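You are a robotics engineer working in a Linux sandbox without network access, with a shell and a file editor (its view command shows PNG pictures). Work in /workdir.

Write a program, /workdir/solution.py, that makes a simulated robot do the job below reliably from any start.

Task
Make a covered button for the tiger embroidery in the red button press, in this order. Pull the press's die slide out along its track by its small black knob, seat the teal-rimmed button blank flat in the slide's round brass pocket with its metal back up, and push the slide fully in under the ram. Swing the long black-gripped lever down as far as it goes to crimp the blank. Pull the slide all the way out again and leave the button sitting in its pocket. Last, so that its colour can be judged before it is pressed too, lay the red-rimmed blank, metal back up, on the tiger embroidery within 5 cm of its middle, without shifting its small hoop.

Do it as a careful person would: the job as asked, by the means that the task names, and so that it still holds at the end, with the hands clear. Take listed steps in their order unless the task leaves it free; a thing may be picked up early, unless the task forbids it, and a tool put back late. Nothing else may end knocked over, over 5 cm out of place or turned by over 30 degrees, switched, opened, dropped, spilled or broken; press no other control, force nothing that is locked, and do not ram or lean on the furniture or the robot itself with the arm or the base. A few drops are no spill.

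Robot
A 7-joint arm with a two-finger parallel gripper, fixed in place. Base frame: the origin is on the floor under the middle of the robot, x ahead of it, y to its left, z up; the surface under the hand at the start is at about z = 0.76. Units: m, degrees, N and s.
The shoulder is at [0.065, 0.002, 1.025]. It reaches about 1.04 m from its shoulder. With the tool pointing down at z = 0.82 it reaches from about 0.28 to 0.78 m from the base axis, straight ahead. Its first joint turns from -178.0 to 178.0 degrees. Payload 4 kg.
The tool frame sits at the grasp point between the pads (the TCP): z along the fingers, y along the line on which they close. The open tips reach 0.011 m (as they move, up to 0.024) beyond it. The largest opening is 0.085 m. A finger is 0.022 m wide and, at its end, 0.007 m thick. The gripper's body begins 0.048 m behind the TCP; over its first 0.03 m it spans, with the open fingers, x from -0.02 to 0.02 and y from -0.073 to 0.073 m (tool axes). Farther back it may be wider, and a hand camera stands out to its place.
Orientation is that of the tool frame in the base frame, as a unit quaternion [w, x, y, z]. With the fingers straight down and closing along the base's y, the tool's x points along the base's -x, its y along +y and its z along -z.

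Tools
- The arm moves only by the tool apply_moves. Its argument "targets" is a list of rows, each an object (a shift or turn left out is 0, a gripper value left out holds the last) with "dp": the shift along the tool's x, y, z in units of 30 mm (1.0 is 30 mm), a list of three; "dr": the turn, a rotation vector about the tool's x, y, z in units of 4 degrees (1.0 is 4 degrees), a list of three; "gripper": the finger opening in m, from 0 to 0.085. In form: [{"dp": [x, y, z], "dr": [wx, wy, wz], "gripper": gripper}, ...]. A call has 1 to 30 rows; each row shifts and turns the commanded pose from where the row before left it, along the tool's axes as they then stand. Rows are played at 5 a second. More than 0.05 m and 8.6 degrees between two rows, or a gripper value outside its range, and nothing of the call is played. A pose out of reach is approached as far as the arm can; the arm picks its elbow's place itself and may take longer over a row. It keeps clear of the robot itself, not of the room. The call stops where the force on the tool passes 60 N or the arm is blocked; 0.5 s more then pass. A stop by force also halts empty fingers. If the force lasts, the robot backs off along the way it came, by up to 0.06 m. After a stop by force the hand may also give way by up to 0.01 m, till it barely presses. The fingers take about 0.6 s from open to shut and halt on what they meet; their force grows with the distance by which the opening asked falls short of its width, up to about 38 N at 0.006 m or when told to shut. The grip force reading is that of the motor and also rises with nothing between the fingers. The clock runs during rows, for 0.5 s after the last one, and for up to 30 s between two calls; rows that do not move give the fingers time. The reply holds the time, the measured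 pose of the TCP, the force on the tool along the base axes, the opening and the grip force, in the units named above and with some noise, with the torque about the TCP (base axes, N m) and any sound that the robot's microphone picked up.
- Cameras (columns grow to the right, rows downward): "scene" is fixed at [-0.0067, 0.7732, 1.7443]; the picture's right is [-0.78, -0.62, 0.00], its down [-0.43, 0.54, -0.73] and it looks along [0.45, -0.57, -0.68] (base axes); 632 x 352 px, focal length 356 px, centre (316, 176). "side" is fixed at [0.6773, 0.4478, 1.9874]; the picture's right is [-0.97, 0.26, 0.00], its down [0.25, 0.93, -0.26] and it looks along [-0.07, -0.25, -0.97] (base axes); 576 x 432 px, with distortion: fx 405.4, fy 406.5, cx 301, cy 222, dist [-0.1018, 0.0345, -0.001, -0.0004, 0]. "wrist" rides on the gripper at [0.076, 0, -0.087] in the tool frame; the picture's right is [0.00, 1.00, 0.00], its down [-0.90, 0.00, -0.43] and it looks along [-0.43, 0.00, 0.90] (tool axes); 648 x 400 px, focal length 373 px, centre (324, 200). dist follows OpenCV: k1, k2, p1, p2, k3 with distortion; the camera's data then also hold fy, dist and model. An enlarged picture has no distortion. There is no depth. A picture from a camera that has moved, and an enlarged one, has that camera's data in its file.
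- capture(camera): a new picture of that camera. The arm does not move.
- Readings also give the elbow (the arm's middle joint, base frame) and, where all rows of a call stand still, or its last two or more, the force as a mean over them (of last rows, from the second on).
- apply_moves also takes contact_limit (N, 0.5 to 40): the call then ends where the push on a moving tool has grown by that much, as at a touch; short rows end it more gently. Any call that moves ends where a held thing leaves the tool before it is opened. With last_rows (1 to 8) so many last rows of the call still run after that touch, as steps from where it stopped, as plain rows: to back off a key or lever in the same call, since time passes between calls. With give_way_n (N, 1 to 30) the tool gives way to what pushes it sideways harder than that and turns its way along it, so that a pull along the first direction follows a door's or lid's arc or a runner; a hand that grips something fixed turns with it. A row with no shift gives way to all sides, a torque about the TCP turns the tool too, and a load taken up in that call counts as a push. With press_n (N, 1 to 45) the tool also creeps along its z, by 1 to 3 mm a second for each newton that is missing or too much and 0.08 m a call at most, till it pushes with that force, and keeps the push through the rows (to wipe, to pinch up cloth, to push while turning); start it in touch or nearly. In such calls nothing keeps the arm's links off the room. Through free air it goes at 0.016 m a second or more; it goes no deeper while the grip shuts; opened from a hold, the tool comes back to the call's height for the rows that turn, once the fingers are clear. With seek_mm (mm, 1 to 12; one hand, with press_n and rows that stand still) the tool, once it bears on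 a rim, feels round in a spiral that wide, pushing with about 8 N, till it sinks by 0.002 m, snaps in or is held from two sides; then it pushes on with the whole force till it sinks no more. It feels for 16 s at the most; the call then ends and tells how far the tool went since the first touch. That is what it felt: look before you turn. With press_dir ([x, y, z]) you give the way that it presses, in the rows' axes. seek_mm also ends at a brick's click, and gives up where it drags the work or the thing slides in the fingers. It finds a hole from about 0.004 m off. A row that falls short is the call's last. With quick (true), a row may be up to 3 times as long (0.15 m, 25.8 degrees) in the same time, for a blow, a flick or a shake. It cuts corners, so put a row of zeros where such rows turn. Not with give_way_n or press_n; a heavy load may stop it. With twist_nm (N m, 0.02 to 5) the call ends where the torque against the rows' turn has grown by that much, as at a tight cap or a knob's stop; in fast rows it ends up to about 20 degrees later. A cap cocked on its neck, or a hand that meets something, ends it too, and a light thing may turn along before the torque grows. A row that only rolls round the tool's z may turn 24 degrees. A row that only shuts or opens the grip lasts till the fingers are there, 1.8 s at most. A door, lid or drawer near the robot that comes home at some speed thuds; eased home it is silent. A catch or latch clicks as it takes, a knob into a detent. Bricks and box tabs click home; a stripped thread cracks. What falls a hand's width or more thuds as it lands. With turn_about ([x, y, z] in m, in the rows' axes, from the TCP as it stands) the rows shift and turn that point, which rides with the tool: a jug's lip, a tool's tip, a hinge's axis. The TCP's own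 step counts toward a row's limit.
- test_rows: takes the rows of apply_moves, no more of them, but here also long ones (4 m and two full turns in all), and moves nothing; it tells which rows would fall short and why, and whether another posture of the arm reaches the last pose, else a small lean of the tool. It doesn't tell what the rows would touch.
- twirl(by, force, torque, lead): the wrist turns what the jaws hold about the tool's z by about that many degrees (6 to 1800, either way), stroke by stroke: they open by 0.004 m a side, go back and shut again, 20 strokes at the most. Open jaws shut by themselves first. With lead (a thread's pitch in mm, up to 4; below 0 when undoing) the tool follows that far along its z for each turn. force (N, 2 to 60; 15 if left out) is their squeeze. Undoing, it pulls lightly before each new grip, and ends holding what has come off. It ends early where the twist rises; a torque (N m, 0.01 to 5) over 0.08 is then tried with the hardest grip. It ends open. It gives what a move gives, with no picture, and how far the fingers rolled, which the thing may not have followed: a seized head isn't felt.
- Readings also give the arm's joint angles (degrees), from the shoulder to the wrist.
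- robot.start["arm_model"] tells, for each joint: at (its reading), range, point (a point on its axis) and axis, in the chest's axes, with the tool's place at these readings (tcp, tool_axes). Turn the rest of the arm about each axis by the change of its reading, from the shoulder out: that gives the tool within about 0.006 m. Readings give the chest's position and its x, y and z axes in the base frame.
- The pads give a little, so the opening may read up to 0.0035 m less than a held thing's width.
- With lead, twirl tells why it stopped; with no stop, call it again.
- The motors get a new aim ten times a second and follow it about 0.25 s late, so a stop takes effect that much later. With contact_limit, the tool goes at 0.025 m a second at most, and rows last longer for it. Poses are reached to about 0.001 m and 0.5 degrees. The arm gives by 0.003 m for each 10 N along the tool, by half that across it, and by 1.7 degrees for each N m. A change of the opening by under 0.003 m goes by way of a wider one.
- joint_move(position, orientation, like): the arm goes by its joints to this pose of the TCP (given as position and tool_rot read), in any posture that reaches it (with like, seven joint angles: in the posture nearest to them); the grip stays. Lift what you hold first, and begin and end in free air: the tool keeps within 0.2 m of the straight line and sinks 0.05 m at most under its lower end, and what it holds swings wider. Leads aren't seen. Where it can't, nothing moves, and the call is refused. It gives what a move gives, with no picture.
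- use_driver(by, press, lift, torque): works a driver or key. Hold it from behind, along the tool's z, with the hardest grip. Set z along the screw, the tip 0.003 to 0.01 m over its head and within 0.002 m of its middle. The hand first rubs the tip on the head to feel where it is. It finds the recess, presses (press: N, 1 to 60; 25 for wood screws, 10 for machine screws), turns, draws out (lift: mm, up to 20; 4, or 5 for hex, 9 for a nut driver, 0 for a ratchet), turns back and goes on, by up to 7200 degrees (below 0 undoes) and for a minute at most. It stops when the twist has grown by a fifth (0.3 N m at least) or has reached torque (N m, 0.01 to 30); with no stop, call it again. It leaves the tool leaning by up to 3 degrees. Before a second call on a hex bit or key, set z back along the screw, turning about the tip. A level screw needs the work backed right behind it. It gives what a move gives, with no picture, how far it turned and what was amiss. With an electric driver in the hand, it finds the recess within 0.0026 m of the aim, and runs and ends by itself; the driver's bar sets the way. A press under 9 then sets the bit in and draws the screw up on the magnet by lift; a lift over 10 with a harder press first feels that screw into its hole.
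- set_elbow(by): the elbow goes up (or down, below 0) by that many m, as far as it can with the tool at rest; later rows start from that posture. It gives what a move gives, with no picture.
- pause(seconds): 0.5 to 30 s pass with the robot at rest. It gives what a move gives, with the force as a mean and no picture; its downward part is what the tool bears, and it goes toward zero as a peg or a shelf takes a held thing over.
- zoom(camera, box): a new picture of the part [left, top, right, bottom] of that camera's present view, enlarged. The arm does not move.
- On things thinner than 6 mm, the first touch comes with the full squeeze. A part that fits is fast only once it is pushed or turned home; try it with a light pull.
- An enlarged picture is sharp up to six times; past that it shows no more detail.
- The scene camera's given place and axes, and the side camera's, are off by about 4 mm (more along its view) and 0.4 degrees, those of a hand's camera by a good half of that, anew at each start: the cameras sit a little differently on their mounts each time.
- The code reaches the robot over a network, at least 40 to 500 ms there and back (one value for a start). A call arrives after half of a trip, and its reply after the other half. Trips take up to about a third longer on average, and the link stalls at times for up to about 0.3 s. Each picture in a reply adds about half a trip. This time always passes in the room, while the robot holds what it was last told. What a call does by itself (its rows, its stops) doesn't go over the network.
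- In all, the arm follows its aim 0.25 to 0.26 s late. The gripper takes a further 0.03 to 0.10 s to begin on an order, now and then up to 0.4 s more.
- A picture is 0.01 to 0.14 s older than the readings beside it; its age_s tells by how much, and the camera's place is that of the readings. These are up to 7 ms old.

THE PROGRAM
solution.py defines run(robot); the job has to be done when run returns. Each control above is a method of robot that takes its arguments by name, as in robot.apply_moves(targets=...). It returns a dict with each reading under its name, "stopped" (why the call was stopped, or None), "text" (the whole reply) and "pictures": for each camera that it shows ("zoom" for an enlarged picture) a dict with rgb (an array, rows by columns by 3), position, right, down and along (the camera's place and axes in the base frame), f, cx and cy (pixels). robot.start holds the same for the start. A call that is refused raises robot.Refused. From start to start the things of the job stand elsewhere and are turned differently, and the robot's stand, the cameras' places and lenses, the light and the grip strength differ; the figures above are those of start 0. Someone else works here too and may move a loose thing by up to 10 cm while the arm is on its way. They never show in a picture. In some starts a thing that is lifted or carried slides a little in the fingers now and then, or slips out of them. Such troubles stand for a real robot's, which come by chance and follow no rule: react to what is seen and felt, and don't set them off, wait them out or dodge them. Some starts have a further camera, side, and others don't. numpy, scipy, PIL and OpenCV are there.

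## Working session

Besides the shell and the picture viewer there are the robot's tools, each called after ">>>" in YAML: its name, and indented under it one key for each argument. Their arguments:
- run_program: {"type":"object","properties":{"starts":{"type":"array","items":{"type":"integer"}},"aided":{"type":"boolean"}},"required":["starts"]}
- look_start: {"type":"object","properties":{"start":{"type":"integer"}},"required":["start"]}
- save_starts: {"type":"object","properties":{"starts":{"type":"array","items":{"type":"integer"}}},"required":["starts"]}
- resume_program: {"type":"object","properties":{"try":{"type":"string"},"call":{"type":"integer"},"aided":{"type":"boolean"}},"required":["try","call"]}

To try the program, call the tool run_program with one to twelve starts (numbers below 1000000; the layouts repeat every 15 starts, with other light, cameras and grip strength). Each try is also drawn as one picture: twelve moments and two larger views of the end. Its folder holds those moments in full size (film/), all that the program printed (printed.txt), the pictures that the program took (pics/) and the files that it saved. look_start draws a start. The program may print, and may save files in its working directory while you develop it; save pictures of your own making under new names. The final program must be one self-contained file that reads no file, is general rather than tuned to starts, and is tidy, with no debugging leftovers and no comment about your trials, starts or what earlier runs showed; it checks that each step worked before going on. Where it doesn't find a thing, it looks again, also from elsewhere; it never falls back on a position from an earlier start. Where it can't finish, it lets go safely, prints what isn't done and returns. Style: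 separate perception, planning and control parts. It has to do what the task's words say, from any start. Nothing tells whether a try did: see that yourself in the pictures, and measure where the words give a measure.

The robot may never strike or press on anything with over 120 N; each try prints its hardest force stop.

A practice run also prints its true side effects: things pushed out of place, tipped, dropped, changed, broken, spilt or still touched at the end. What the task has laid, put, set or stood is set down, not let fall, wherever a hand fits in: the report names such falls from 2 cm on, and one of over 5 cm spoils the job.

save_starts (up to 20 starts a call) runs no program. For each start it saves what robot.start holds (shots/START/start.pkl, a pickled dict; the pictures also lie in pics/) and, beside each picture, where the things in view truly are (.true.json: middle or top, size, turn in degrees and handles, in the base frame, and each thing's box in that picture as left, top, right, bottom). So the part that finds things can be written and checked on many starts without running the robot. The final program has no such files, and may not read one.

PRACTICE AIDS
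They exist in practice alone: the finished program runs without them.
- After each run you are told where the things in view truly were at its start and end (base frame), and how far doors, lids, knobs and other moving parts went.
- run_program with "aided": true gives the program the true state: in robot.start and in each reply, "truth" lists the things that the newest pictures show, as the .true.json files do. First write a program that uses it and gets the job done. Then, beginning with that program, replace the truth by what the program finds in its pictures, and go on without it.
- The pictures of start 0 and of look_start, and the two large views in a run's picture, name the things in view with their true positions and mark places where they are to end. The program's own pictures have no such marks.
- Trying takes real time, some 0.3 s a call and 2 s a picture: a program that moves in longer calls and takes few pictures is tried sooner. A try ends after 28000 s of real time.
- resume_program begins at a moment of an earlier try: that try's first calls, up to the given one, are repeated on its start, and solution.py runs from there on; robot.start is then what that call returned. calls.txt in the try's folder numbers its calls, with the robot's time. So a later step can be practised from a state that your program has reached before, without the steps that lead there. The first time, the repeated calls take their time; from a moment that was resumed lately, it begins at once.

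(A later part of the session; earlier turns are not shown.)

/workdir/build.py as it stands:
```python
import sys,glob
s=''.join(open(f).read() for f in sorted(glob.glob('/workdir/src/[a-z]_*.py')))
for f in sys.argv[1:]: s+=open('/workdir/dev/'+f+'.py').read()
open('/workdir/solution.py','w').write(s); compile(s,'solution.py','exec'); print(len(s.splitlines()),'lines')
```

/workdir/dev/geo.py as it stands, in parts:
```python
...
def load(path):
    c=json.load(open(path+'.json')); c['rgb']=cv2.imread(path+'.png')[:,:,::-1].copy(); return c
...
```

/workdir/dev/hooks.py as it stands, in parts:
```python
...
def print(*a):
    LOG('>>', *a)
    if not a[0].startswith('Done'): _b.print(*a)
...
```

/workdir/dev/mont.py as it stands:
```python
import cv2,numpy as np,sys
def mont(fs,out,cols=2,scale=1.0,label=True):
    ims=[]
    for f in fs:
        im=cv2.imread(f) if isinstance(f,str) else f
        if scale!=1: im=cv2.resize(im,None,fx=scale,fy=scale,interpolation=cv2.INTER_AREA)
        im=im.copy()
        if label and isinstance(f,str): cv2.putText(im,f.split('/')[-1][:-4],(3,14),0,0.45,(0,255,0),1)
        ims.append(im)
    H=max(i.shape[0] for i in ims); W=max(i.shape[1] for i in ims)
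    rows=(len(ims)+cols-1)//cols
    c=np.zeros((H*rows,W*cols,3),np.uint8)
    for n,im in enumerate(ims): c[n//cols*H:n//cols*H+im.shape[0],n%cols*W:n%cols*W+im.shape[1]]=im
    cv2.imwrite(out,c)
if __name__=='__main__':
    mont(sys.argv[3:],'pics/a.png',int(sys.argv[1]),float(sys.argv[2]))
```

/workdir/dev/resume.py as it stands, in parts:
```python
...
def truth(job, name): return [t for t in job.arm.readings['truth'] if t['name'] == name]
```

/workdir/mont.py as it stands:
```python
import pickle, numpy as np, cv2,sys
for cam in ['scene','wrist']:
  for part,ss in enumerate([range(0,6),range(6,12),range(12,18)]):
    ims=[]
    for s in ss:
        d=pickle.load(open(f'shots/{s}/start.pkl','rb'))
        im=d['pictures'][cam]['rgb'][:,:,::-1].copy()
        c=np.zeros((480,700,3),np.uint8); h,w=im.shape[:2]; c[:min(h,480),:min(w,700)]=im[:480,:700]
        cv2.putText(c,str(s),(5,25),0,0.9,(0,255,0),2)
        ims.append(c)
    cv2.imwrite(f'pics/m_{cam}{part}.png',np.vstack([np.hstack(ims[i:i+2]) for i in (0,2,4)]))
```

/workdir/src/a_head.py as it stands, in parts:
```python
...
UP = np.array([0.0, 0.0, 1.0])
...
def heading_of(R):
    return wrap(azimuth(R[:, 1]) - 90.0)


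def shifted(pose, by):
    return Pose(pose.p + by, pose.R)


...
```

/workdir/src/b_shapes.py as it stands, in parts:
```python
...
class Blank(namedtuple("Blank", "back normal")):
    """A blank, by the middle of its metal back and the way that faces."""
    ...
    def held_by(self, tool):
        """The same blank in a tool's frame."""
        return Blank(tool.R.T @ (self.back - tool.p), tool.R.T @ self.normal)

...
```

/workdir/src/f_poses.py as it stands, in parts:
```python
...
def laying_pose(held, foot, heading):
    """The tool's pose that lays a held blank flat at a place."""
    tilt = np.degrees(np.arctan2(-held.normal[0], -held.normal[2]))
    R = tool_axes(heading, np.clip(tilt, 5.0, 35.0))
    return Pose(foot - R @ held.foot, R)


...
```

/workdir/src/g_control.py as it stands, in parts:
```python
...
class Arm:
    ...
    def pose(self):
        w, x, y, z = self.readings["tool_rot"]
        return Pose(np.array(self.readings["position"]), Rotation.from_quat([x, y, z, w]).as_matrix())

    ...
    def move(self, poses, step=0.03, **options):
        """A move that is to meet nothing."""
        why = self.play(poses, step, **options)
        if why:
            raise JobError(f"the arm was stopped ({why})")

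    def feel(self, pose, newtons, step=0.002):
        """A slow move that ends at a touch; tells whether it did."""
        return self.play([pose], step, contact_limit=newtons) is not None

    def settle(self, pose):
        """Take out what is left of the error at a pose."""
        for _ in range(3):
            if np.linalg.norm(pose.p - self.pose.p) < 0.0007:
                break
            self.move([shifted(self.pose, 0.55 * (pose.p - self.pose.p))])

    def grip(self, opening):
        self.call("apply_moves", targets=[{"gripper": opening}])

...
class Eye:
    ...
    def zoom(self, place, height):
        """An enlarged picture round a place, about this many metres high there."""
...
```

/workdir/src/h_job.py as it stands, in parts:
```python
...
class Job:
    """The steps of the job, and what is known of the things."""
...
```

View /workdir/runs/014_start36/film.png

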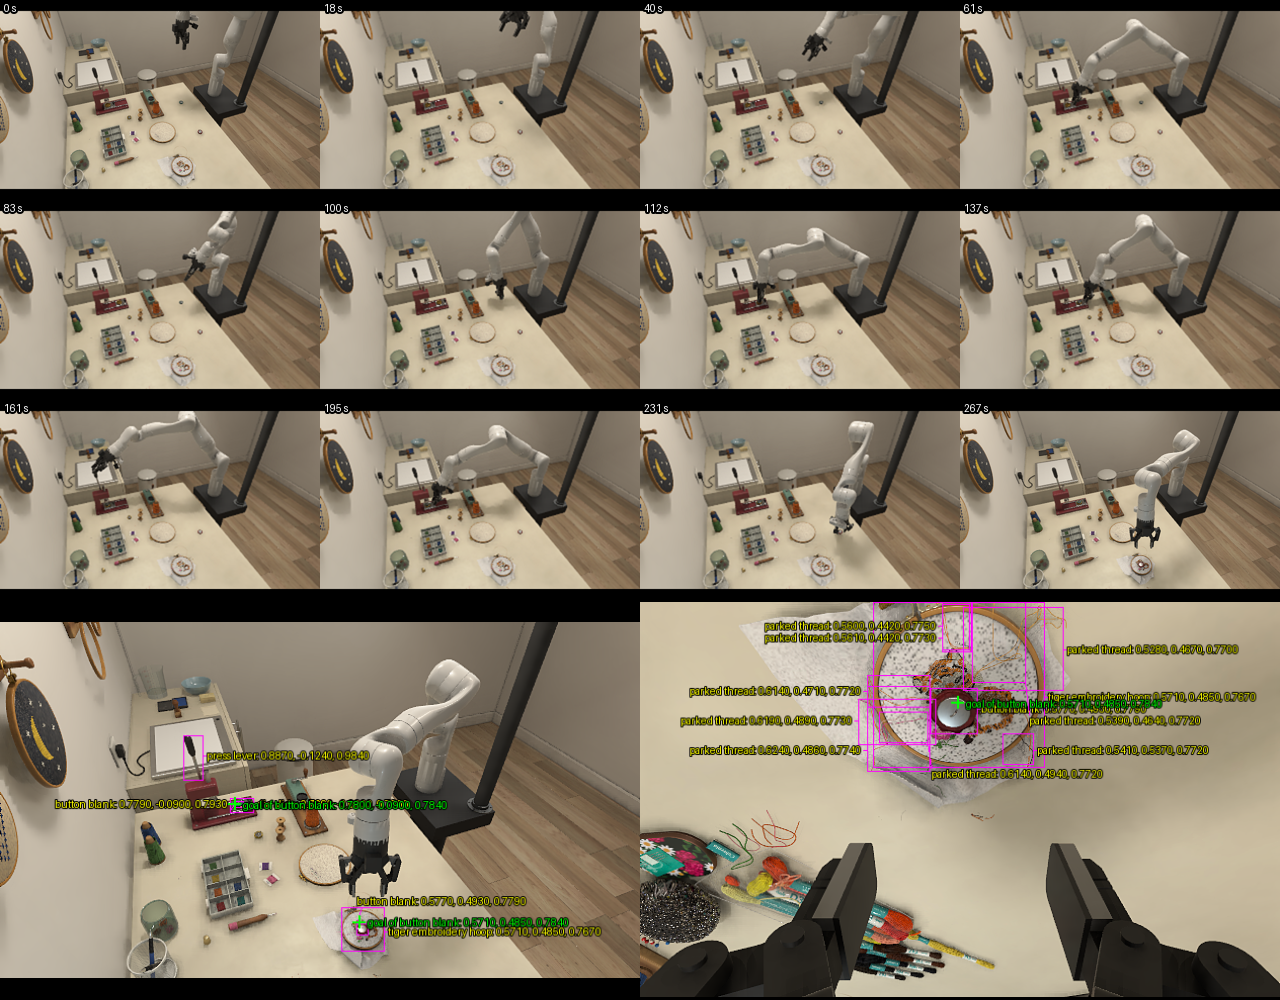

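```bash
cd /workdir && sed -n '185,270p' runs/014_start36/log.txt | cut -c1-330; ls runs/014_start36/pics | tail -12
```

```text
       fit_press [Press[859.8 -90.9 760.3] -0.22, [-0.7 -0.7  1.1] [-18.   6.   6.]]
       slide_travel 0.0818
105 209.3 zoom {'box': [253, 124, 402, 216]} [751.9 -92.1 912.5] F [0.7, 0.5, 0.4] o 0.0399 0.0 
      truth [('die slide', 0.08, [0.769, -0.09, 0.78], None), ('button bl', None, [0.779, -0.09, 0.793], 0), ('button bl', None, [0.372, 0.329, 0.767], 0), ('tiger emb', None, [0.57, 0.492, 0.767], 0), ('button bl', None, [0.745, 0.06, 0.767], 0)]
       find_blank teal Blank[777.  -90.8 797. ] tilt 0.3
       at_level Blank[778.7 -90.8 794.3] tilt 0.3
>> Done: pull the slide out again.
       least_tilt 15.0000
106 211.7 apply_m {'n': 1, 'g': 0.085} [751.6 -92.2 911.8] F [0.4, -0.6, -0.5] o 0.0856 0.1 
       route ('cost 0.00', None, 'option', [0], 'heading -139') 0.0s q [   6.2   55.8   40.7   50.1  -37.1   73.5 -155.4]
107 218.6 apply_m {'n': 30} [476.  204.9 981.6] F [0.4, 0.4, 0.6] o 0.0856 0.1 
108 221.8 apply_m {'n': 12} [ 351.3  310.2 1000.1] F [0.0, -0.1, 0.2] o 0.0856 0.2 
109 221.8 capture {} [ 351.3  310.2 1000.1] F [0.0, -0.1, 0.2] o 0.0856 0.2 
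      truth [('die slide', 0.08, [0.769, -0.09, 0.78], None), ('button bl', None, [0.779, -0.09, 0.793], 0), ('button bl', None, [0.372, 0.329, 0.767], 0), ('tiger emb', None, [0.57, 0.492, 0.767], 0)]
       spot_blanks red [[371.6 329.7 769. ]]
110 221.8 zoom {'box': [253, 158, 394, 245]} [ 351.3  310.2 1000.1] F [0.0, -0.1, 0.2] o 0.0856 0.2 
      truth [('die slide', 0.08, [0.769, -0.09, 0.78], None), ('button bl', None, [0.779, -0.09, 0.793], 0), ('button bl', None, [0.372, 0.329, 0.767], 0), ('tiger emb', None, [0.57, 0.492, 0.767], 0)]
       find_blank red Blank[371.8 328.8 767.2] tilt 4.4
       at_level Blank[371.8 328.9 769. ] tilt 4.4
111 224.4 apply_m {'n': 1, 'g': 0.04} [ 351.4  310.3 1000.2] F [0.2, 0.0, 0.4] o 0.0407 0.1 
       costs -180:0.1 -170:0.1 -160:0.1 -150:0.0 -140:0.0 -130:0.0 -119:0.1 -109:0.1 -100:0.1 -89:0.1 -80:0.2 -70:0.2 -59:0.5 -50:0.6 -40:1.2 -30:0.6 -20:1.0 -10:2.0 0:2.5 10:1.7 20:2.4 30:2.1 40:1.0 50:0.5 59:0.5 70:0.5 80:0.4 90:0.4 100:0.4 110:0.3 120:0.3 130:0.3 140:0.2 150:0.2 160:0.2 170:0.2
       route ('cost 0.00', None, 'option', [4], 'heading -140') 0.1s q [ 45.4   3.6  -3.8 118.2   6.4  33.1 -12.3]
112 227.7 apply_m {'n': 12} [374.5 329.5 828.8] F [-1.1, 0.7, 0.1] o 0.0407 0.0 
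113 227.7 zoom {'box': [208, 113, 436, 254]} [374.5 329.5 828.8] F [-1.1, 0.7, 0.1] o 0.0407 0.0 
      truth [('die slide', 0.08, [0.769, -0.09, 0.78], None), ('button bl', None, [0.779, -0.09, 0.793], 0), ('button bl', None, [0.372, 0.329, 0.767], 0), ('tiger emb', None, [0.57, 0.492, 0.767], 0)]
       find_blank red Blank[370.9 327.5 767. ] tilt 3.7
       at_level Blank[372.1 328.4 769. ] tilt 3.7
114 230.3 apply_m {'contact_limit': 4, 'n': 6} [373.3 329.2 802.2] F [0.1, 0.1, -0.4] o 0.0407 0.1 
115 231.3 apply_m {'n': 1} [372.3 330.1 801.5] F [0.7, 0.0, 0.9] o 0.0407 0.0 
116 232.3 apply_m {'n': 1} [373.7 329.6 801.5] F [-0.7, 0.4, 0.6] o 0.0407 0.1 
117 233.3 apply_m {'n': 1} [373.7 330.3 799.9] F [0.0, 0.3, -0.6] o 0.0407 0.0 
118 235.1 apply_m {'contact_limit': 3, 'n': 5} [372.7 330.4 786.7] F [-0.4, -0.7, -0.3] o 0.0407 0.0 
119 236.2 apply_m {'n': 1} [374.6 329.9 785.4] F [0.4, -0.2, 0.9] o 0.0407 0.1 
120 237.1 apply_m {'n': 1} [373.3 330.6 786.4] F [-0.6, 0.3, -0.3] o 0.0407 0.0 
121 238.2 apply_m {'n': 1} [373.  329.4 786.4] F [0.1, -0.9, -0.6] o 0.0407 0.0 
122 239.3 apply_m {'n': 1, 'g': 0.0} [373.  329.4 786.6] F [1.0, -0.4, -1.1] o 0.0288 42.8 
123 239.3 zoom {'box': [230, 200, 421, 318]} [373.  329.4 786.6] F [1.0, -0.4, -1.1] o 0.0288 42.8 
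      truth [('die slide', 0.08, [0.769, -0.09, 0.78], None), ('button bl', None, [0.779, -0.09, 0.793], 0), ('button bl', None, [0.372, 0.329, 0.767], 0), ('tiger emb', None, [0.57, 0.492, 0.767], 0)]
       find_blank red Blank[371.  327.4 767.7] tilt 4.8
       at_level Blank[372.2 328.4 769. ] tilt 4.8
124 241.6 apply_m {'n': 5} [373.5 330.1 831.7] F [-0.7, -0.4, -0.2] o 0.0288 43.2 
       route ('cost 0.00', None, 'option', [0], 'heading 71') 0.0s q [44.6 44.1 -1.7 84.8  0.  66.4 -5.6]
125 248.1 apply_m {'n': 28} [566.  465.6 918. ] F [-0.3, -0.3, -0.4] o 0.0288 42.8 
126 248.1 capture {} [566.  465.6 918. ] F [-0.3, -0.3, -0.4] o 0.0288 42.8 
      truth [('die slide', 0.08, [0.769, -0.09, 0.78], None), ('button bl', None, [0.779, -0.09, 0.793], 0), ('button bl', None, [0.566, 0.466, 0.899], 0), ('tiger emb', None, [0.57, 0.492, 0.767], 0)]
       spot_hoop [571.8 493.5 772. ]
127 248.1 zoom {'box': [231, 200, 422, 318]} [566.  465.6 918. ] F [-0.3, -0.3, -0.4] o 0.0288 42.8 
      truth [('die slide', 0.08, [0.769, -0.09, 0.78], None), ('button bl', None, [0.779, -0.09, 0.793], 0), ('button bl', None, [0.566, 0.466, 0.899], 0), ('tiger emb', None, [0.57, 0.492, 0.767], 0)]
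       find_blank red Blank[565.7 463.6 902.7] tilt 3.0
       at_level Blank[566.6 466.1 900.4] tilt 3.0
128 251.1 apply_m {'n': 6} [571.7 491.9 832.1] F [0.3, 0.1, 0.1] o 0.0288 43.5 
129 253.1 apply_m {'contact_limit': 4, 'n': 6} [570.4 495.1 806.4] F [0.8, 0.0, -0.2] o 0.0288 42.5 
130 254.2 apply_m {'n': 1} [569.9 493.9 805.4] F [0.9, -0.2, -0.2] o 0.0288 43.0 
131 255.2 apply_m {'n': 1} [570.6 492.  804.1] F [-0.7, -0.1, -0.4] o 0.0288 42.3 
132 256.4 apply_m {'n': 1} [570.7 493.1 803.7] F [0.5, 0.2, 0.3] o 0.0288 43.5 
133 259.0 apply_m {'contact_limit': 2.5, 'n': 14} [571.5 492.2 798.7] F [0.5, 0.6, 1.8] o 0.0288 42.7 stopped in row 9: TOUCH's line, as far alo
134 260.2 apply_m {'n': 1, 'g': 0.04} [571.  492.2 797.9] F [-0.1, 0.7, 0.5] o 0.0399 0.0 
135 262.0 apply_m {'n': 5} [569.4 492.6 843.9] F [-1.0, 0.0, -0.8] o 0.0399 0.1 
136 262.0 zoom {'box': [158, 67, 481, 267]} [569.4 492.6 843.9] F [-1.0, 0.0, -0.8] o 0.0399 0.1 
      truth [('die slide', 0.08, [0.769, -0.09, 0.78], None), ('button bl', None, [0.779, -0.09, 0.793], 0), ('button bl', None, [0.577, 0.493, 0.779], 2), ('tiger emb', None, [0.571, 0.485, 0.767], 0)]
       find_blank red Blank[576.8 492.  780.6] tilt 0.7
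>> Done: lay the red blank on the embroidery.
137 263.7 apply_m {'n': 1, 'g': 0.059899999999999995} [569.4 492.1 843.1] F [0.1, 0.2, -0.1] o 0.0601 0.0 
138 265.5 apply_m {'n': 5} [568.2 480.9 892.4] F [-0.3, 0.5, 0.3] o 0.0601 0.0 
139 266.7 apply_m {'n': 2} [569.2 481.7 928.4] F [0.4, 0.9, -0.8] o 0.0601 0.1 
138_zoom.json
138_zoom.png
141_zoom.json
141_zoom.png
152_zoom.json
152_zoom.png
156_wrist.json
156_wrist.png
157_zoom.json
157_zoom.png
167_zoom.json
167_zoom.png
```

```bash
cd /workdir && python3 -c "
import pickle
T=pickle.load(open('runs/014_start36/truth.pkl','rb'))
for n,t in T[-4:]:
    for x in t:
        if 'tiger' in x['name'] or 'parked' in x['name'] or 'blank' in x['name'] or 'needle' in x['name']: print(n,{k:v for k,v in x.items() if k not in('box','boxes')})
" | cut -c1-260 | tail -34; python3 dev/mont.py 2 1 runs/014_start36/pics/156_wrist.png runs/014_start36/pics/167_zoom.png runs/014_start36/pics/157_zoom.png; cat dev/geo.py
```

```text
126 {'name': 'parked thread', 'centre': [0.56, 0.45, 0.773], 'corners': [[0.563, 0.464, 0.773], [0.555, 0.469, 0.772], [0.553, 0.434, 0.771], [0.558, 0.434, 0.772]], 'top_z': 0.774}
126 {'name': 'parked thread', 'centre': [0.559, 0.45, 0.773], 'corners': [[0.563, 0.465, 0.775], [0.555, 0.47, 0.772], [0.55, 0.44, 0.768], [0.558, 0.437, 0.771]], 'top_z': 0.777}
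126 {'name': 'parked thread', 'centre': [0.538, 0.472, 0.772], 'corners': [[0.567, 0.491, 0.773], [0.567, 0.491, 0.773], [0.517, 0.461, 0.762], [0.53, 0.448, 0.766]], 'top_z': 0.777}
126 {'name': 'parked thread', 'centre': [0.526, 0.478, 0.77], 'corners': [[0.569, 0.491, 0.773], [0.569, 0.491, 0.773], [0.5, 0.483, 0.761], [0.507, 0.466, 0.771]], 'top_z': 0.775}
126 {'name': 'parked thread', 'centre': [0.613, 0.478, 0.772], 'corners': [[0.624, 0.479, 0.774], [0.589, 0.49, 0.773], [0.589, 0.49, 0.773], [0.62, 0.464, 0.765]], 'top_z': 0.774}
126 {'name': 'parked thread', 'centre': [0.612, 0.5, 0.773], 'corners': [[0.636, 0.51, 0.767], [0.583, 0.512, 0.772], [0.586, 0.502, 0.774], [0.624, 0.494, 0.773]], 'top_z': 0.779}
126 {'name': 'parked thread', 'centre': [0.62, 0.49, 0.773], 'corners': [[0.64, 0.518, 0.765], [0.64, 0.518, 0.765], [0.589, 0.491, 0.773], [0.62, 0.466, 0.768]], 'top_z': 0.781}
126 {'name': 'parked thread', 'centre': [0.619, 0.493, 0.773], 'corners': [[0.638, 0.473, 0.763], [0.593, 0.509, 0.772], [0.593, 0.505, 0.773], [0.638, 0.473, 0.763]], 'top_z': 0.782}
126 {'name': 'parked thread', 'centre': [0.515, 0.471, 0.769], 'corners': [[0.522, 0.47, 0.766], [0.532, 0.484, 0.772], [0.498, 0.481, 0.76], [0.511, 0.46, 0.774]], 'top_z': 0.775}
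127 {'name': 'button blank', 'centre': [0.779, -0.09, 0.793], 'size': [0.029, 0.029, 0.014], 'yaw': 133.0, 'tilt': 0, 'foot_top_z': [0.785, 0.8]}
127 {'name': 'button blank', 'centre': [0.566, 0.466, 0.899], 'size': [0.029, 0.029, 0.014], 'yaw': -151.0, 'tilt': 0, 'foot_top_z': [0.892, 0.906]}
127 {'name': 'tiger embroidery hoop', 'centre': [0.57, 0.492, 0.767], 'size': [0.108, 0.116, 0.013], 'yaw': 156.0, 'tilt': 0, 'foot_top_z': [0.76, 0.773]}
127 {'name': 'parked thread', 'centre': [0.56, 0.45, 0.773], 'corners': [[0.563, 0.464, 0.773], [0.555, 0.469, 0.772], [0.553, 0.434, 0.771], [0.558, 0.434, 0.772]], 'top_z': 0.774}
127 {'name': 'parked thread', 'centre': [0.559, 0.45, 0.773], 'corners': [[0.563, 0.465, 0.775], [0.555, 0.47, 0.772], [0.55, 0.44, 0.768], [0.558, 0.437, 0.771]], 'top_z': 0.777}
127 {'name': 'parked thread', 'centre': [0.538, 0.472, 0.772], 'corners': [[0.567, 0.491, 0.773], [0.567, 0.491, 0.773], [0.517, 0.461, 0.762], [0.53, 0.448, 0.766]], 'top_z': 0.777}
127 {'name': 'parked thread', 'centre': [0.526, 0.478, 0.77], 'corners': [[0.569, 0.491, 0.773], [0.569, 0.491, 0.773], [0.5, 0.483, 0.761], [0.507, 0.466, 0.771]], 'top_z': 0.775}
127 {'name': 'parked thread', 'centre': [0.613, 0.478, 0.772], 'corners': [[0.624, 0.479, 0.774], [0.589, 0.49, 0.773], [0.589, 0.49, 0.773], [0.62, 0.464, 0.765]], 'top_z': 0.774}
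127 {'name': 'parked thread', 'centre': [0.612, 0.5, 0.773], 'corners': [[0.636, 0.51, 0.767], [0.583, 0.512, 0.772], [0.586, 0.502, 0.774], [0.624, 0.494, 0.773]], 'top_z': 0.779}
127 {'name': 'parked thread', 'centre': [0.62, 0.49, 0.773], 'corners': [[0.64, 0.518, 0.765], [0.64, 0.518, 0.765], [0.589, 0.491, 0.773], [0.62, 0.466, 0.768]], 'top_z': 0.781}
127 {'name': 'parked thread', 'centre': [0.619, 0.493, 0.773], 'corners': [[0.638, 0.473, 0.763], [0.593, 0.509, 0.772], [0.593, 0.505, 0.773], [0.638, 0.473, 0.763]], 'top_z': 0.782}
127 {'name': 'parked thread', 'centre': [0.515, 0.471, 0.769], 'corners': [[0.522, 0.47, 0.766], [0.532, 0.484, 0.772], [0.498, 0.481, 0.76], [0.511, 0.46, 0.774]], 'top_z': 0.775}
136 {'name': 'button blank', 'centre': [0.779, -0.09, 0.793], 'size': [0.029, 0.029, 0.014], 'yaw': 133.0, 'tilt': 0, 'foot_top_z': [0.785, 0.8]}
136 {'name': 'button blank', 'centre': [0.577, 0.493, 0.779], 'size': [0.029, 0.029, 0.014], 'yaw': -154.0, 'tilt': 2, 'foot_top_z': [0.771, 0.787]}
136 {'name': 'tiger embroidery hoop', 'centre': [0.571, 0.485, 0.767], 'size': [0.108, 0.116, 0.013], 'yaw': 157.0, 'tilt': 0, 'foot_top_z': [0.76, 0.773]}
136 {'name': 'parked thread', 'centre': [0.609, 0.49, 0.776], 'corners': [[0.621, 0.491, 0.773], [0.602, 0.493, 0.772], [0.604, 0.486, 0.779], [0.621, 0.491, 0.773]], 'top_z': 0.779}
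136 {'name': 'parked thread', 'centre': [0.539, 0.464, 0.772], 'corners': [[0.568, 0.484, 0.773], [0.568, 0.484, 0.773], [0.519, 0.451, 0.762], [0.532, 0.439, 0.766]], 'top_z': 0.777}
136 {'name': 'parked thread', 'centre': [0.614, 0.494, 0.772], 'corners': [[0.627, 0.488, 0.774], [0.637, 0.504, 0.766], [0.584, 0.504, 0.772], [0.589, 0.496, 0.771]], 'top_z': 0.779}
136 {'name': 'parked thread', 'centre': [0.56, 0.442, 0.775], 'corners': [[0.564, 0.458, 0.775], [0.556, 0.463, 0.772], [0.551, 0.431, 0.772], [0.56, 0.429, 0.775]], 'top_z': 0.781}
136 {'name': 'parked thread', 'centre': [0.619, 0.489, 0.773], 'corners': [[0.637, 0.47, 0.763], [0.594, 0.502, 0.772], [0.594, 0.498, 0.773], [0.637, 0.47, 0.763]], 'top_z': 0.781}
136 {'name': 'parked thread', 'centre': [0.561, 0.442, 0.773], 'corners': [[0.564, 0.457, 0.773], [0.556, 0.462, 0.772], [0.554, 0.428, 0.77], [0.56, 0.427, 0.773]], 'top_z': 0.774}
136 {'name': 'parked thread', 'centre': [0.614, 0.471, 0.772], 'corners': [[0.624, 0.471, 0.773], [0.59, 0.482, 0.773], [0.59, 0.482, 0.773], [0.622, 0.457, 0.767]], 'top_z': 0.774}
136 {'name': 'parked thread', 'centre': [0.528, 0.467, 0.77], 'corners': [[0.57, 0.484, 0.773], [0.57, 0.484, 0.773], [0.502, 0.47, 0.761], [0.51, 0.454, 0.771]], 'top_z': 0.774}
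136 {'name': 'parked thread', 'centre': [0.624, 0.486, 0.774], 'corners': [[0.644, 0.511, 0.787], [0.644, 0.511, 0.787], [0.59, 0.484, 0.773], [0.624, 0.463, 0.768]], 'top_z': 0.787}
136 {'name': 'parked thread', 'centre': [0.541, 0.537, 0.772], 'corners': [[0.553, 0.523, 0.772], [0.54, 0.557, 0.768], [0.54, 0.557, 0.768], [0.545, 0.524, 0.774]], 'top_z': 0.776}
import json,numpy as np,cv2
def load(path):
    c=json.load(open(path+'.json')); c['rgb']=cv2.imread(path+'.png')[:,:,::-1].copy(); return c
def ray(c,u,v):
    d=np.array(c['along'])+np.array(c['right'])*(u-c['cx'])/c['f']+np.array(c['down'])*(v-c['cy'])/c['f']; return np.array(c['position']),d/np.linalg.norm(d)
def tri(obs):
    A=np.zeros((3,3));b=np.zeros(3)
    for c,u,v in obs:
        o,d=ray(c,u,v); M=np.eye(3)-np.outer(d,d); A+=M;b+=M@o
    p=np.linalg.solve(A,b); res=[np.linalg.norm(np.cross(p-ray(*o)[0],ray(*o)[1]))*1000 for o in obs]
    return p,res
def atz(c,u,v,z):
    o,d=ray(c,u,v); return o+d*(z-o[2])/d[2]
def atx(c,u,v,x):
    o,d=ray(c,u,v); return o+d*(x-o[0])/d[0]
def proj(c,P):
    d=np.atleast_2d(P)-c['position']; z=d@c['along']; return np.c_[c['cx']+c['f']*(d@c['right'])/z,c['cy']+c['f']*(d@c['down'])/z]
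```

View /workdir/pics/a.png

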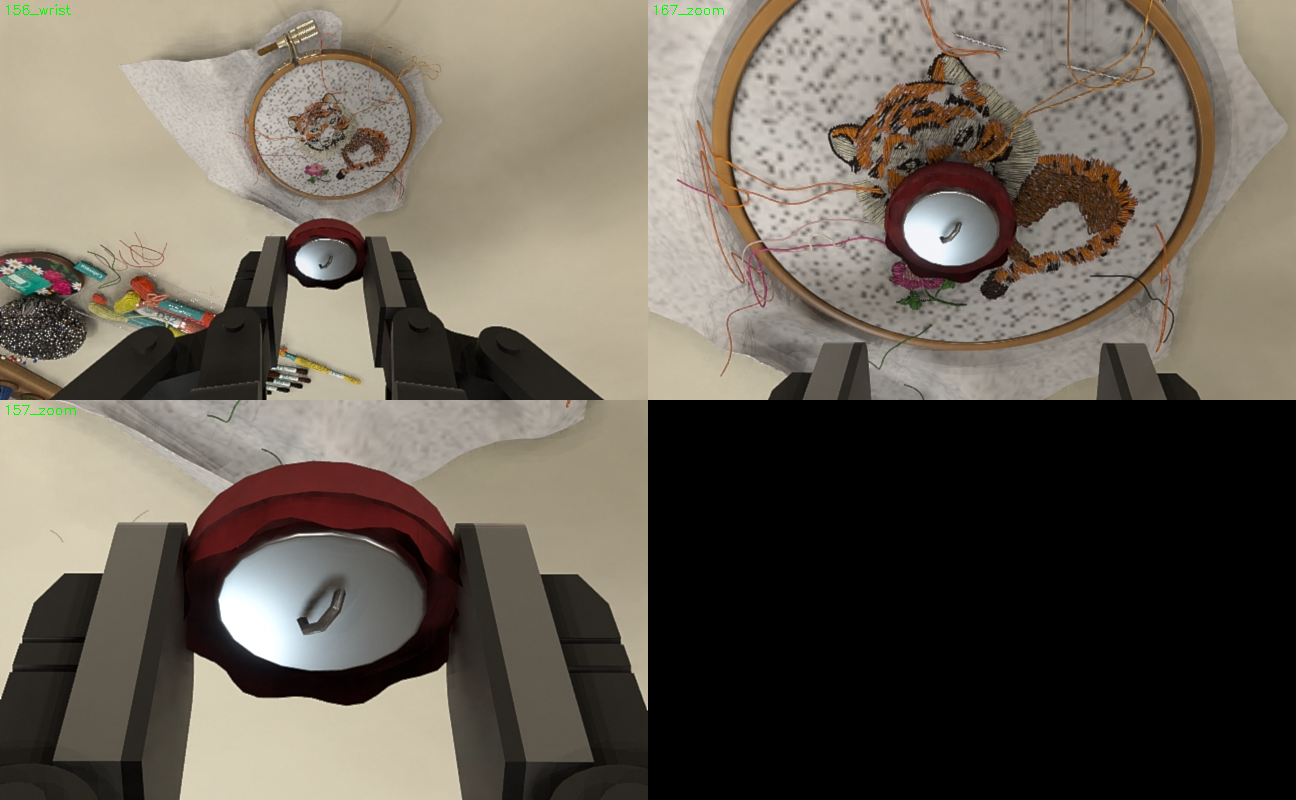

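```bash
cd /workdir && cat dev/x1.py | head -30; sed -n '120,130p' runs/014_start36/calls.txt | cut -c1-150
cat > dev/x2.py <<'E'

def run(robot):
    job = Job(robot); arm = job.arm
    hoop = np.array([0.5718, 0.4935, 0.772])
    job.held = Blank(np.array([0.5666, 0.4661, 0.9004]), UP).held_by(arm.pose)
    def T(tag):
        job.eye.zoom(hoop, 0.1)
        print(tag, arm.pose.p*1000, arm.force, [(t['centre'], t['yaw'], t['tilt']) for t in arm.readings['truth'] if t['name'].startswith('tiger') or (t['name']=='button blank' and t['centre'][1]>0.4)])
    heading = heading_of(arm.pose.R)
    laying = laying_pose(job.held, hoop, heading)
    print('laying', laying.p*1000)
    arm.move([shifted(laying, 0.035 * UP)], 0.015)
    above = shifted(laying, 0.006 * UP)
    arm.move([above], 0.005, contact_limit=4)
    arm.settle(above); T('above')
    arm.feel(shifted(arm.pose, -0.014 * UP), 2.5, 0.001); T('touch')
    arm.grip(0.034); T('34')
    arm.grip(0.040); T('40')
    arm.move([shifted(arm.pose, 0.005 * UP)], 0.01); T('up5')
    arm.move([shifted(arm.pose, 0.04 * UP)], 0.01); T('up45')
E
python3 build.py hooks resume x2
```

```text
def run(robot):
    job = Job(robot); arm = job.arm
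    job.press = Press(np.array([0.86, 0.01, 0.76]), 0.0); job.travel = 0.08; job.eye.mount = np.array([.0022, -.0003, 0.0, .26, .1, -.04])
    R = tool_axes(0, 15)
    def tb(): return min(truth(job, 'button blank'), key=lambda t: apart(np.array(t['centre']), job.press.pocket(0.08)))
    for dx, dy in OFFS:
        job.eye.zoom(arm.pose.p + 0.02 * R[:, 2], 0.05); t = tb()
        job.held = Blank(np.array(t['centre']) + 0.002 * UP, UP).held_by(arm.pose)
        _b.print('held', t['tilt'], job.held.back * 1000)
        goal = laying_pose(job.held, job.press.pocket(0.08) + [dx / 1000, dy / 1000, 0.010], 0.0)
        arm.move([goal], 0.005); arm.settle(goal); arm.settle(goal)
        arm.feel(shifted(arm.pose, -0.012 * UP), 2.5, 0.001)
        at = (job.held.carried_to(arm.pose).foot - job.press.pocket(0.08)) * 1000
        low = arm.pose
        arm.grip(0.04); arm.move([shifted(arm.pose, 0.045 * UP)], 0.01)
        ok = job.blank_in_pocket(); t = tb()
        _b.print(dx, dy, 'released at', at, '->', ok, t['centre'], t['tilt'], t['foot_top_z'])
        arm.grip(0.034); g = grasp_pose(np.array([*t['centre'][:2], 0.7895]), 0.0, 15.0); g = shifted(g, 0.003 * level(0))
        arm.move([shifted(g, 0.006 * UP)], 0.005); arm.settle(shifted(g, 0.006 * UP)); arm.feel(shifted(arm.pose, -0.010 * UP), 2.5, 0.001)
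        arm.grip(0.0); arm.move([shifted(arm.pose, 0.03 * UP)], 0.005) if arm.holds(0.0287) else None
        if not arm.holds(0.0287): _b.print('regrasp failed', arm.readings['opening']); return
OFFS = [(-3, 0), (3, 0), (0, -3), (4.5, 0), (-4.5, 0), (0, 4.5)]
120 237.1 s apply_moves
121 238.2 s apply_moves
122 239.3 s apply_moves
123 239.6 s zoom
124 241.6 s apply_moves
125 248.1 s apply_moves
126 248.5 s capture
127 249.0 s zoom
128 251.1 s apply_moves
129 253.1 s apply_moves
130 254.2 s apply_moves
1183 lines
```

>>> resume_program:
  try: "014_start36"
  call: 126
  aided: true

```text
start 36: the program ran to its end; ended at 265 s after 16 calls; force stops 0; side effects: none; picture: runs/015_start36/film.png
truly, at the start (base frame, m): die slide middle [0.849, -0.09, 0.78], slid to 0.0 (shut 0.0, open 0.08); button blank middle [0.361, 0.039, 0.767], turned -89.0 degrees; press die top [0.86, -0.09, 0.784], turned -90.0 degrees; press lever middle [0.887, -0.124, 0.984], turned to -0.0 degrees (shut 0.0, open 90.0); button blank middle [0.372, 0.329, 0.767], turned -1.0 degrees; tiger embroidery hoop middle [0.57, 0.492, 0.767], turned 156.0 degrees; winder crank middle [0.534, -0.13, 0.823], turned to 0.0 degrees (shut 0.0, open 360.0); winder chuck middle [0.565, -0.03, 0.806], turned to 0.0 degrees (shut 0.0, open 360.0); floss cone middle [0.565, 0.08, 0.824], turned -90.0 degrees
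truly, at the end (base frame, m): die slide middle [0.769, -0.09, 0.78], slid to 0.08 (shut 0.0, open 0.08); button blank middle [0.778, -0.09, 0.793], turned 133.0 degrees; press die top [0.78, -0.09, 0.784], turned -90.0 degrees; press lever middle [0.887, -0.124, 0.984], turned to -0.0 degrees (shut 0.0, open 90.0); button blank middle [0.571, 0.492, 0.779], turned -152.0 degrees; tiger embroidery hoop middle [0.562, 0.486, 0.767], turned 156.0 degrees; parked thread middle [0.601, 0.491, 0.776]; parked thread middle [0.614, 0.479, 0.782]; parked thread middle [0.609, 0.489, 0.776]; parked thread middle [0.609, 0.484, 0.773]; parked thread middle [0.607, 0.475, 0.772]; parked thread middle [0.529, 0.466, 0.774]; linen cloth middle [0.603, 0.498, 0.764]; parked thread middle [0.553, 0.444, 0.775]; parked thread middle [0.554, 0.443, 0.773]; parked thread middle [0.601, 0.533, 0.771]
truly, parts that move: die slide slides from 0 (shut) to 80 (open) mm: 0 at the start, 0 to 80 on the way, 80 at the end; press lever turns from 0 (shut) to 90 (open) degrees: -0 at the start, -0 to 84.6 on the way, -0 at the end; winder crank turns from 0 (shut) to 360 (open) degrees: 0 at the start, 0 to 0 on the way, 0 at the end; winder chuck turns from 0 (shut) to 360 (open) degrees: 0 at the start, 0 to 0 on the way, 0 at the end; press ram slides from -1 (shut) to 31 (open) mm: 0 at the start, 0 to 28.2 on the way, 0 at the end; hoop thumb screw turns from -360 (shut) to 360 (open) degrees: 0 at the start, 0 to 0 on the way, 0 at the end; needle tin lid turns from 0 (shut) to 120 (open) degrees: -0 at the start, -0 to -0 on the way, -0 at the end
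laying [571.8 492.6 799. ]
above [570.9 492.8 804.7] [0.1 0.1 0.5] [([0.572, 0.495, 0.785], -151.0, 0), ([0.57, 0.492, 0.767], 156.0, 0)]
touch [572.  491.8 799.3] [-0.2 -0.5  0.2] [([0.573, 0.494, 0.779], -151.0, 0), ([0.562, 0.487, 0.767], 156.0, 0)]
34 [572.1 492.3 799.6] [ 0.  -0.4 -1.5] [([0.571, 0.492, 0.779], -152.0, 0), ([0.562, 0.486, 0.767], 156.0, 0)]
40 [572.1 492.3 799.6] [-0.1 -0.1  0.1] [([0.571, 0.492, 0.779], -152.0, 0), ([0.562, 0.486, 0.767], 156.0, 0)]
up5 [572.1 493.1 804.8] [ 1.   0.7 -0.9] [([0.571, 0.492, 0.779], -152.0, 0), ([0.562, 0.486, 0.767], 156.0, 0)]
up45 [573.  491.6 845.3] [-0.2  0.   0.1] [([0.571, 0.492, 0.779], -152.0, 0), ([0.562, 0.486, 0.767], 156.0, 0)]
```

```bash
cd /workdir && cat > dev/x2.py <<'E'

def run(robot):
    job = Job(robot); arm = job.arm
    hoop = np.array([0.5718, 0.4935, 0.772])
    job.held = Blank(np.array([0.5666, 0.4661, 0.9004]), UP).held_by(arm.pose)
    def T(tag):
        job.eye.zoom(hoop, 0.1)
        print(str(tag), (arm.pose.p-laying.p)*1000, arm.force, [(t['centre'], t['yaw'], t['tilt'], t['foot_top_z'][0]) for t in arm.readings['truth'] if t['name'].startswith('tiger') or (t['name']=='button blank' and t['centre'][1]>0.4)])
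    heading = heading_of(arm.pose.R)
    laying = laying_pose(job.held, hoop, heading)
    arm.move([shifted(laying, 0.035 * UP)], 0.015)
    above = shifted(laying, 0.006 * UP)
    arm.move([above], 0.005, contact_limit=4)
    for h in (4, 3, 2, 1.5, 1, 0.5, 0, -0.5, -1, -1.5, -2, -3):
        arm.move([shifted(laying, h / 1000 * UP)], 0.001); T(h)
    arm.grip(0.034); T('34')
    arm.move([shifted(arm.pose, 0.04 * UP)], 0.01); T('up45')
E
python3 build.py hooks resume x2
```

```text
1180 lines
```

>>> resume_program:
  try: "014_start36"
  call: 126
  aided: true

```text
start 36: the program ran to its end; ended at 277 s after 30 calls; force stops 0; side effects: none; picture: runs/016_start36/film.png
truly, at the start (base frame, m): die slide middle [0.849, -0.09, 0.78], slid to 0.0 (shut 0.0, open 0.08); button blank middle [0.361, 0.039, 0.767], turned -89.0 degrees; press die top [0.86, -0.09, 0.784], turned -90.0 degrees; press lever middle [0.887, -0.124, 0.984], turned to -0.0 degrees (shut 0.0, open 90.0); button blank middle [0.372, 0.329, 0.767], turned -1.0 degrees; tiger embroidery hoop middle [0.57, 0.492, 0.767], turned 156.0 degrees; winder crank middle [0.534, -0.13, 0.823], turned to 0.0 degrees (shut 0.0, open 360.0); winder chuck middle [0.565, -0.03, 0.806], turned to 0.0 degrees (shut 0.0, open 360.0); floss cone middle [0.565, 0.08, 0.824], turned -90.0 degrees
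truly, at the end (base frame, m): die slide middle [0.769, -0.09, 0.78], slid to 0.08 (shut 0.0, open 0.08); button blank middle [0.778, -0.09, 0.793], turned 133.0 degrees; press die top [0.78, -0.09, 0.784], turned -90.0 degrees; press lever middle [0.887, -0.124, 0.984], turned to -0.0 degrees (shut 0.0, open 90.0); button blank middle [0.573, 0.495, 0.779], turned -151.0 degrees; tiger embroidery hoop middle [0.564, 0.49, 0.767], turned 157.0 degrees; parked thread middle [0.551, 0.493, 0.773]; parked thread middle [0.547, 0.484, 0.776]; parked thread middle [0.603, 0.496, 0.776]; parked thread middle [0.608, 0.512, 0.773]; parked thread middle [0.608, 0.477, 0.772]; parked thread middle [0.613, 0.492, 0.772]; parked thread middle [0.615, 0.486, 0.773]; parked thread middle [0.556, 0.447, 0.776]; parked thread middle [0.555, 0.448, 0.774]; linen cloth middle [0.605, 0.503, 0.764]
truly, parts that move: die slide slides from 0 (shut) to 80 (open) mm: 0 at the start, 0 to 80 on the way, 80 at the end; press lever turns from 0 (shut) to 90 (open) degrees: -0 at the start, -0 to -0 on the way, -0 at the end; winder crank turns from 0 (shut) to 360 (open) degrees: 0 at the start, 0 to 0 on the way, 0 at the end; winder chuck turns from 0 (shut) to 360 (open) degrees: 0 at the start, 0 to 0 on the way, 0 at the end; hoop thumb screw turns from -360 (shut) to 360 (open) degrees: 0 at the start, 0 to 0 on the way, 0 at the end
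4 [-0.8 -1.2  3.2] [0.2 0.3 0.5] [([0.572, 0.493, 0.782], -151.0, 0, 0.775), ([0.57, 0.492, 0.767], 156.0, 0, 0.76)]
3 [-0.2 -0.1  2.1] [-0.5  0.5 -0.3] [([0.572, 0.494, 0.781], -151.0, 1, 0.773), ([0.57, 0.492, 0.767], 156.0, 0, 0.76)]
2 [-0.3 -0.1  2.2] [-0.5 -0.2  0.1] [([0.572, 0.494, 0.781], -151.0, 0, 0.773), ([0.57, 0.492, 0.767], 156.0, 0, 0.76)]
1.5 [ 0.7 -0.5  1.3] [ 0.4 -0.4  1. ] [([0.573, 0.494, 0.78], -151.0, 0, 0.773), ([0.57, 0.492, 0.767], 156.0, 0, 0.76)]
1 [ 0.6 -0.6  1.3] [-0.6 -0.4  0.3] [([0.573, 0.494, 0.78], -151.0, 0, 0.773), ([0.57, 0.492, 0.767], 156.0, 0, 0.76)]
0.5 [0.2 1.1 1.4] [-0.2  0.6  0.8] [([0.573, 0.495, 0.78], -151.0, 0, 0.773), ([0.57, 0.492, 0.767], 156.0, 0, 0.76)]
0 [0.2 0.7 1.4] [1.  0.5 1.6] [([0.572, 0.494, 0.78], -151.0, 1, 0.773), ([0.569, 0.492, 0.767], 156.0, 0, 0.76)]
-0.5 [-0.1 -1.8 -0.2] [ 0.2 -1.5  4.7] [([0.572, 0.492, 0.779], -151.0, 0, 0.771), ([0.564, 0.489, 0.766], 157.0, 0, 0.76)]
-1 [ 0.4 -0.1 -0.1] [-0.8 -2.2  6.3] [([0.573, 0.494, 0.778], -151.0, 0, 0.771), ([0.564, 0.49, 0.767], 157.0, 0, 0.76)]
-1.5 [ 0.4 -0.1 -0.1] [-1.7 -2.9  7.4] [([0.573, 0.494, 0.778], -151.0, 0, 0.771), ([0.564, 0.49, 0.766], 157.0, 0, 0.76)]
-2 [ 0.5  0.  -0.2] [-0.4 -3.7  9.9] [([0.573, 0.494, 0.778], -151.0, 0, 0.771), ([0.564, 0.491, 0.767], 157.0, 0, 0.76)]
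-3 [ 0.4  0.1 -0.2] [-1.1 -3.6 11.3] [([0.573, 0.494, 0.778], -151.0, 0, 0.771), ([0.564, 0.491, 0.766], 157.0, 0, 0.76)]
34 [ 0.1 -0.3 -0.2] [-0.7  0.8  0.8] [([0.573, 0.495, 0.779], -151.0, 3, 0.771), ([0.564, 0.49, 0.767], 157.0, 0, 0.76)]
up45 [-0.9  1.2 30.8] [ 0.1 -0.2  0.2] [([0.573, 0.495, 0.779], -151.0, 3, 0.771), ([0.564, 0.49, 0.767], 157.0, 0, 0.76)]
```

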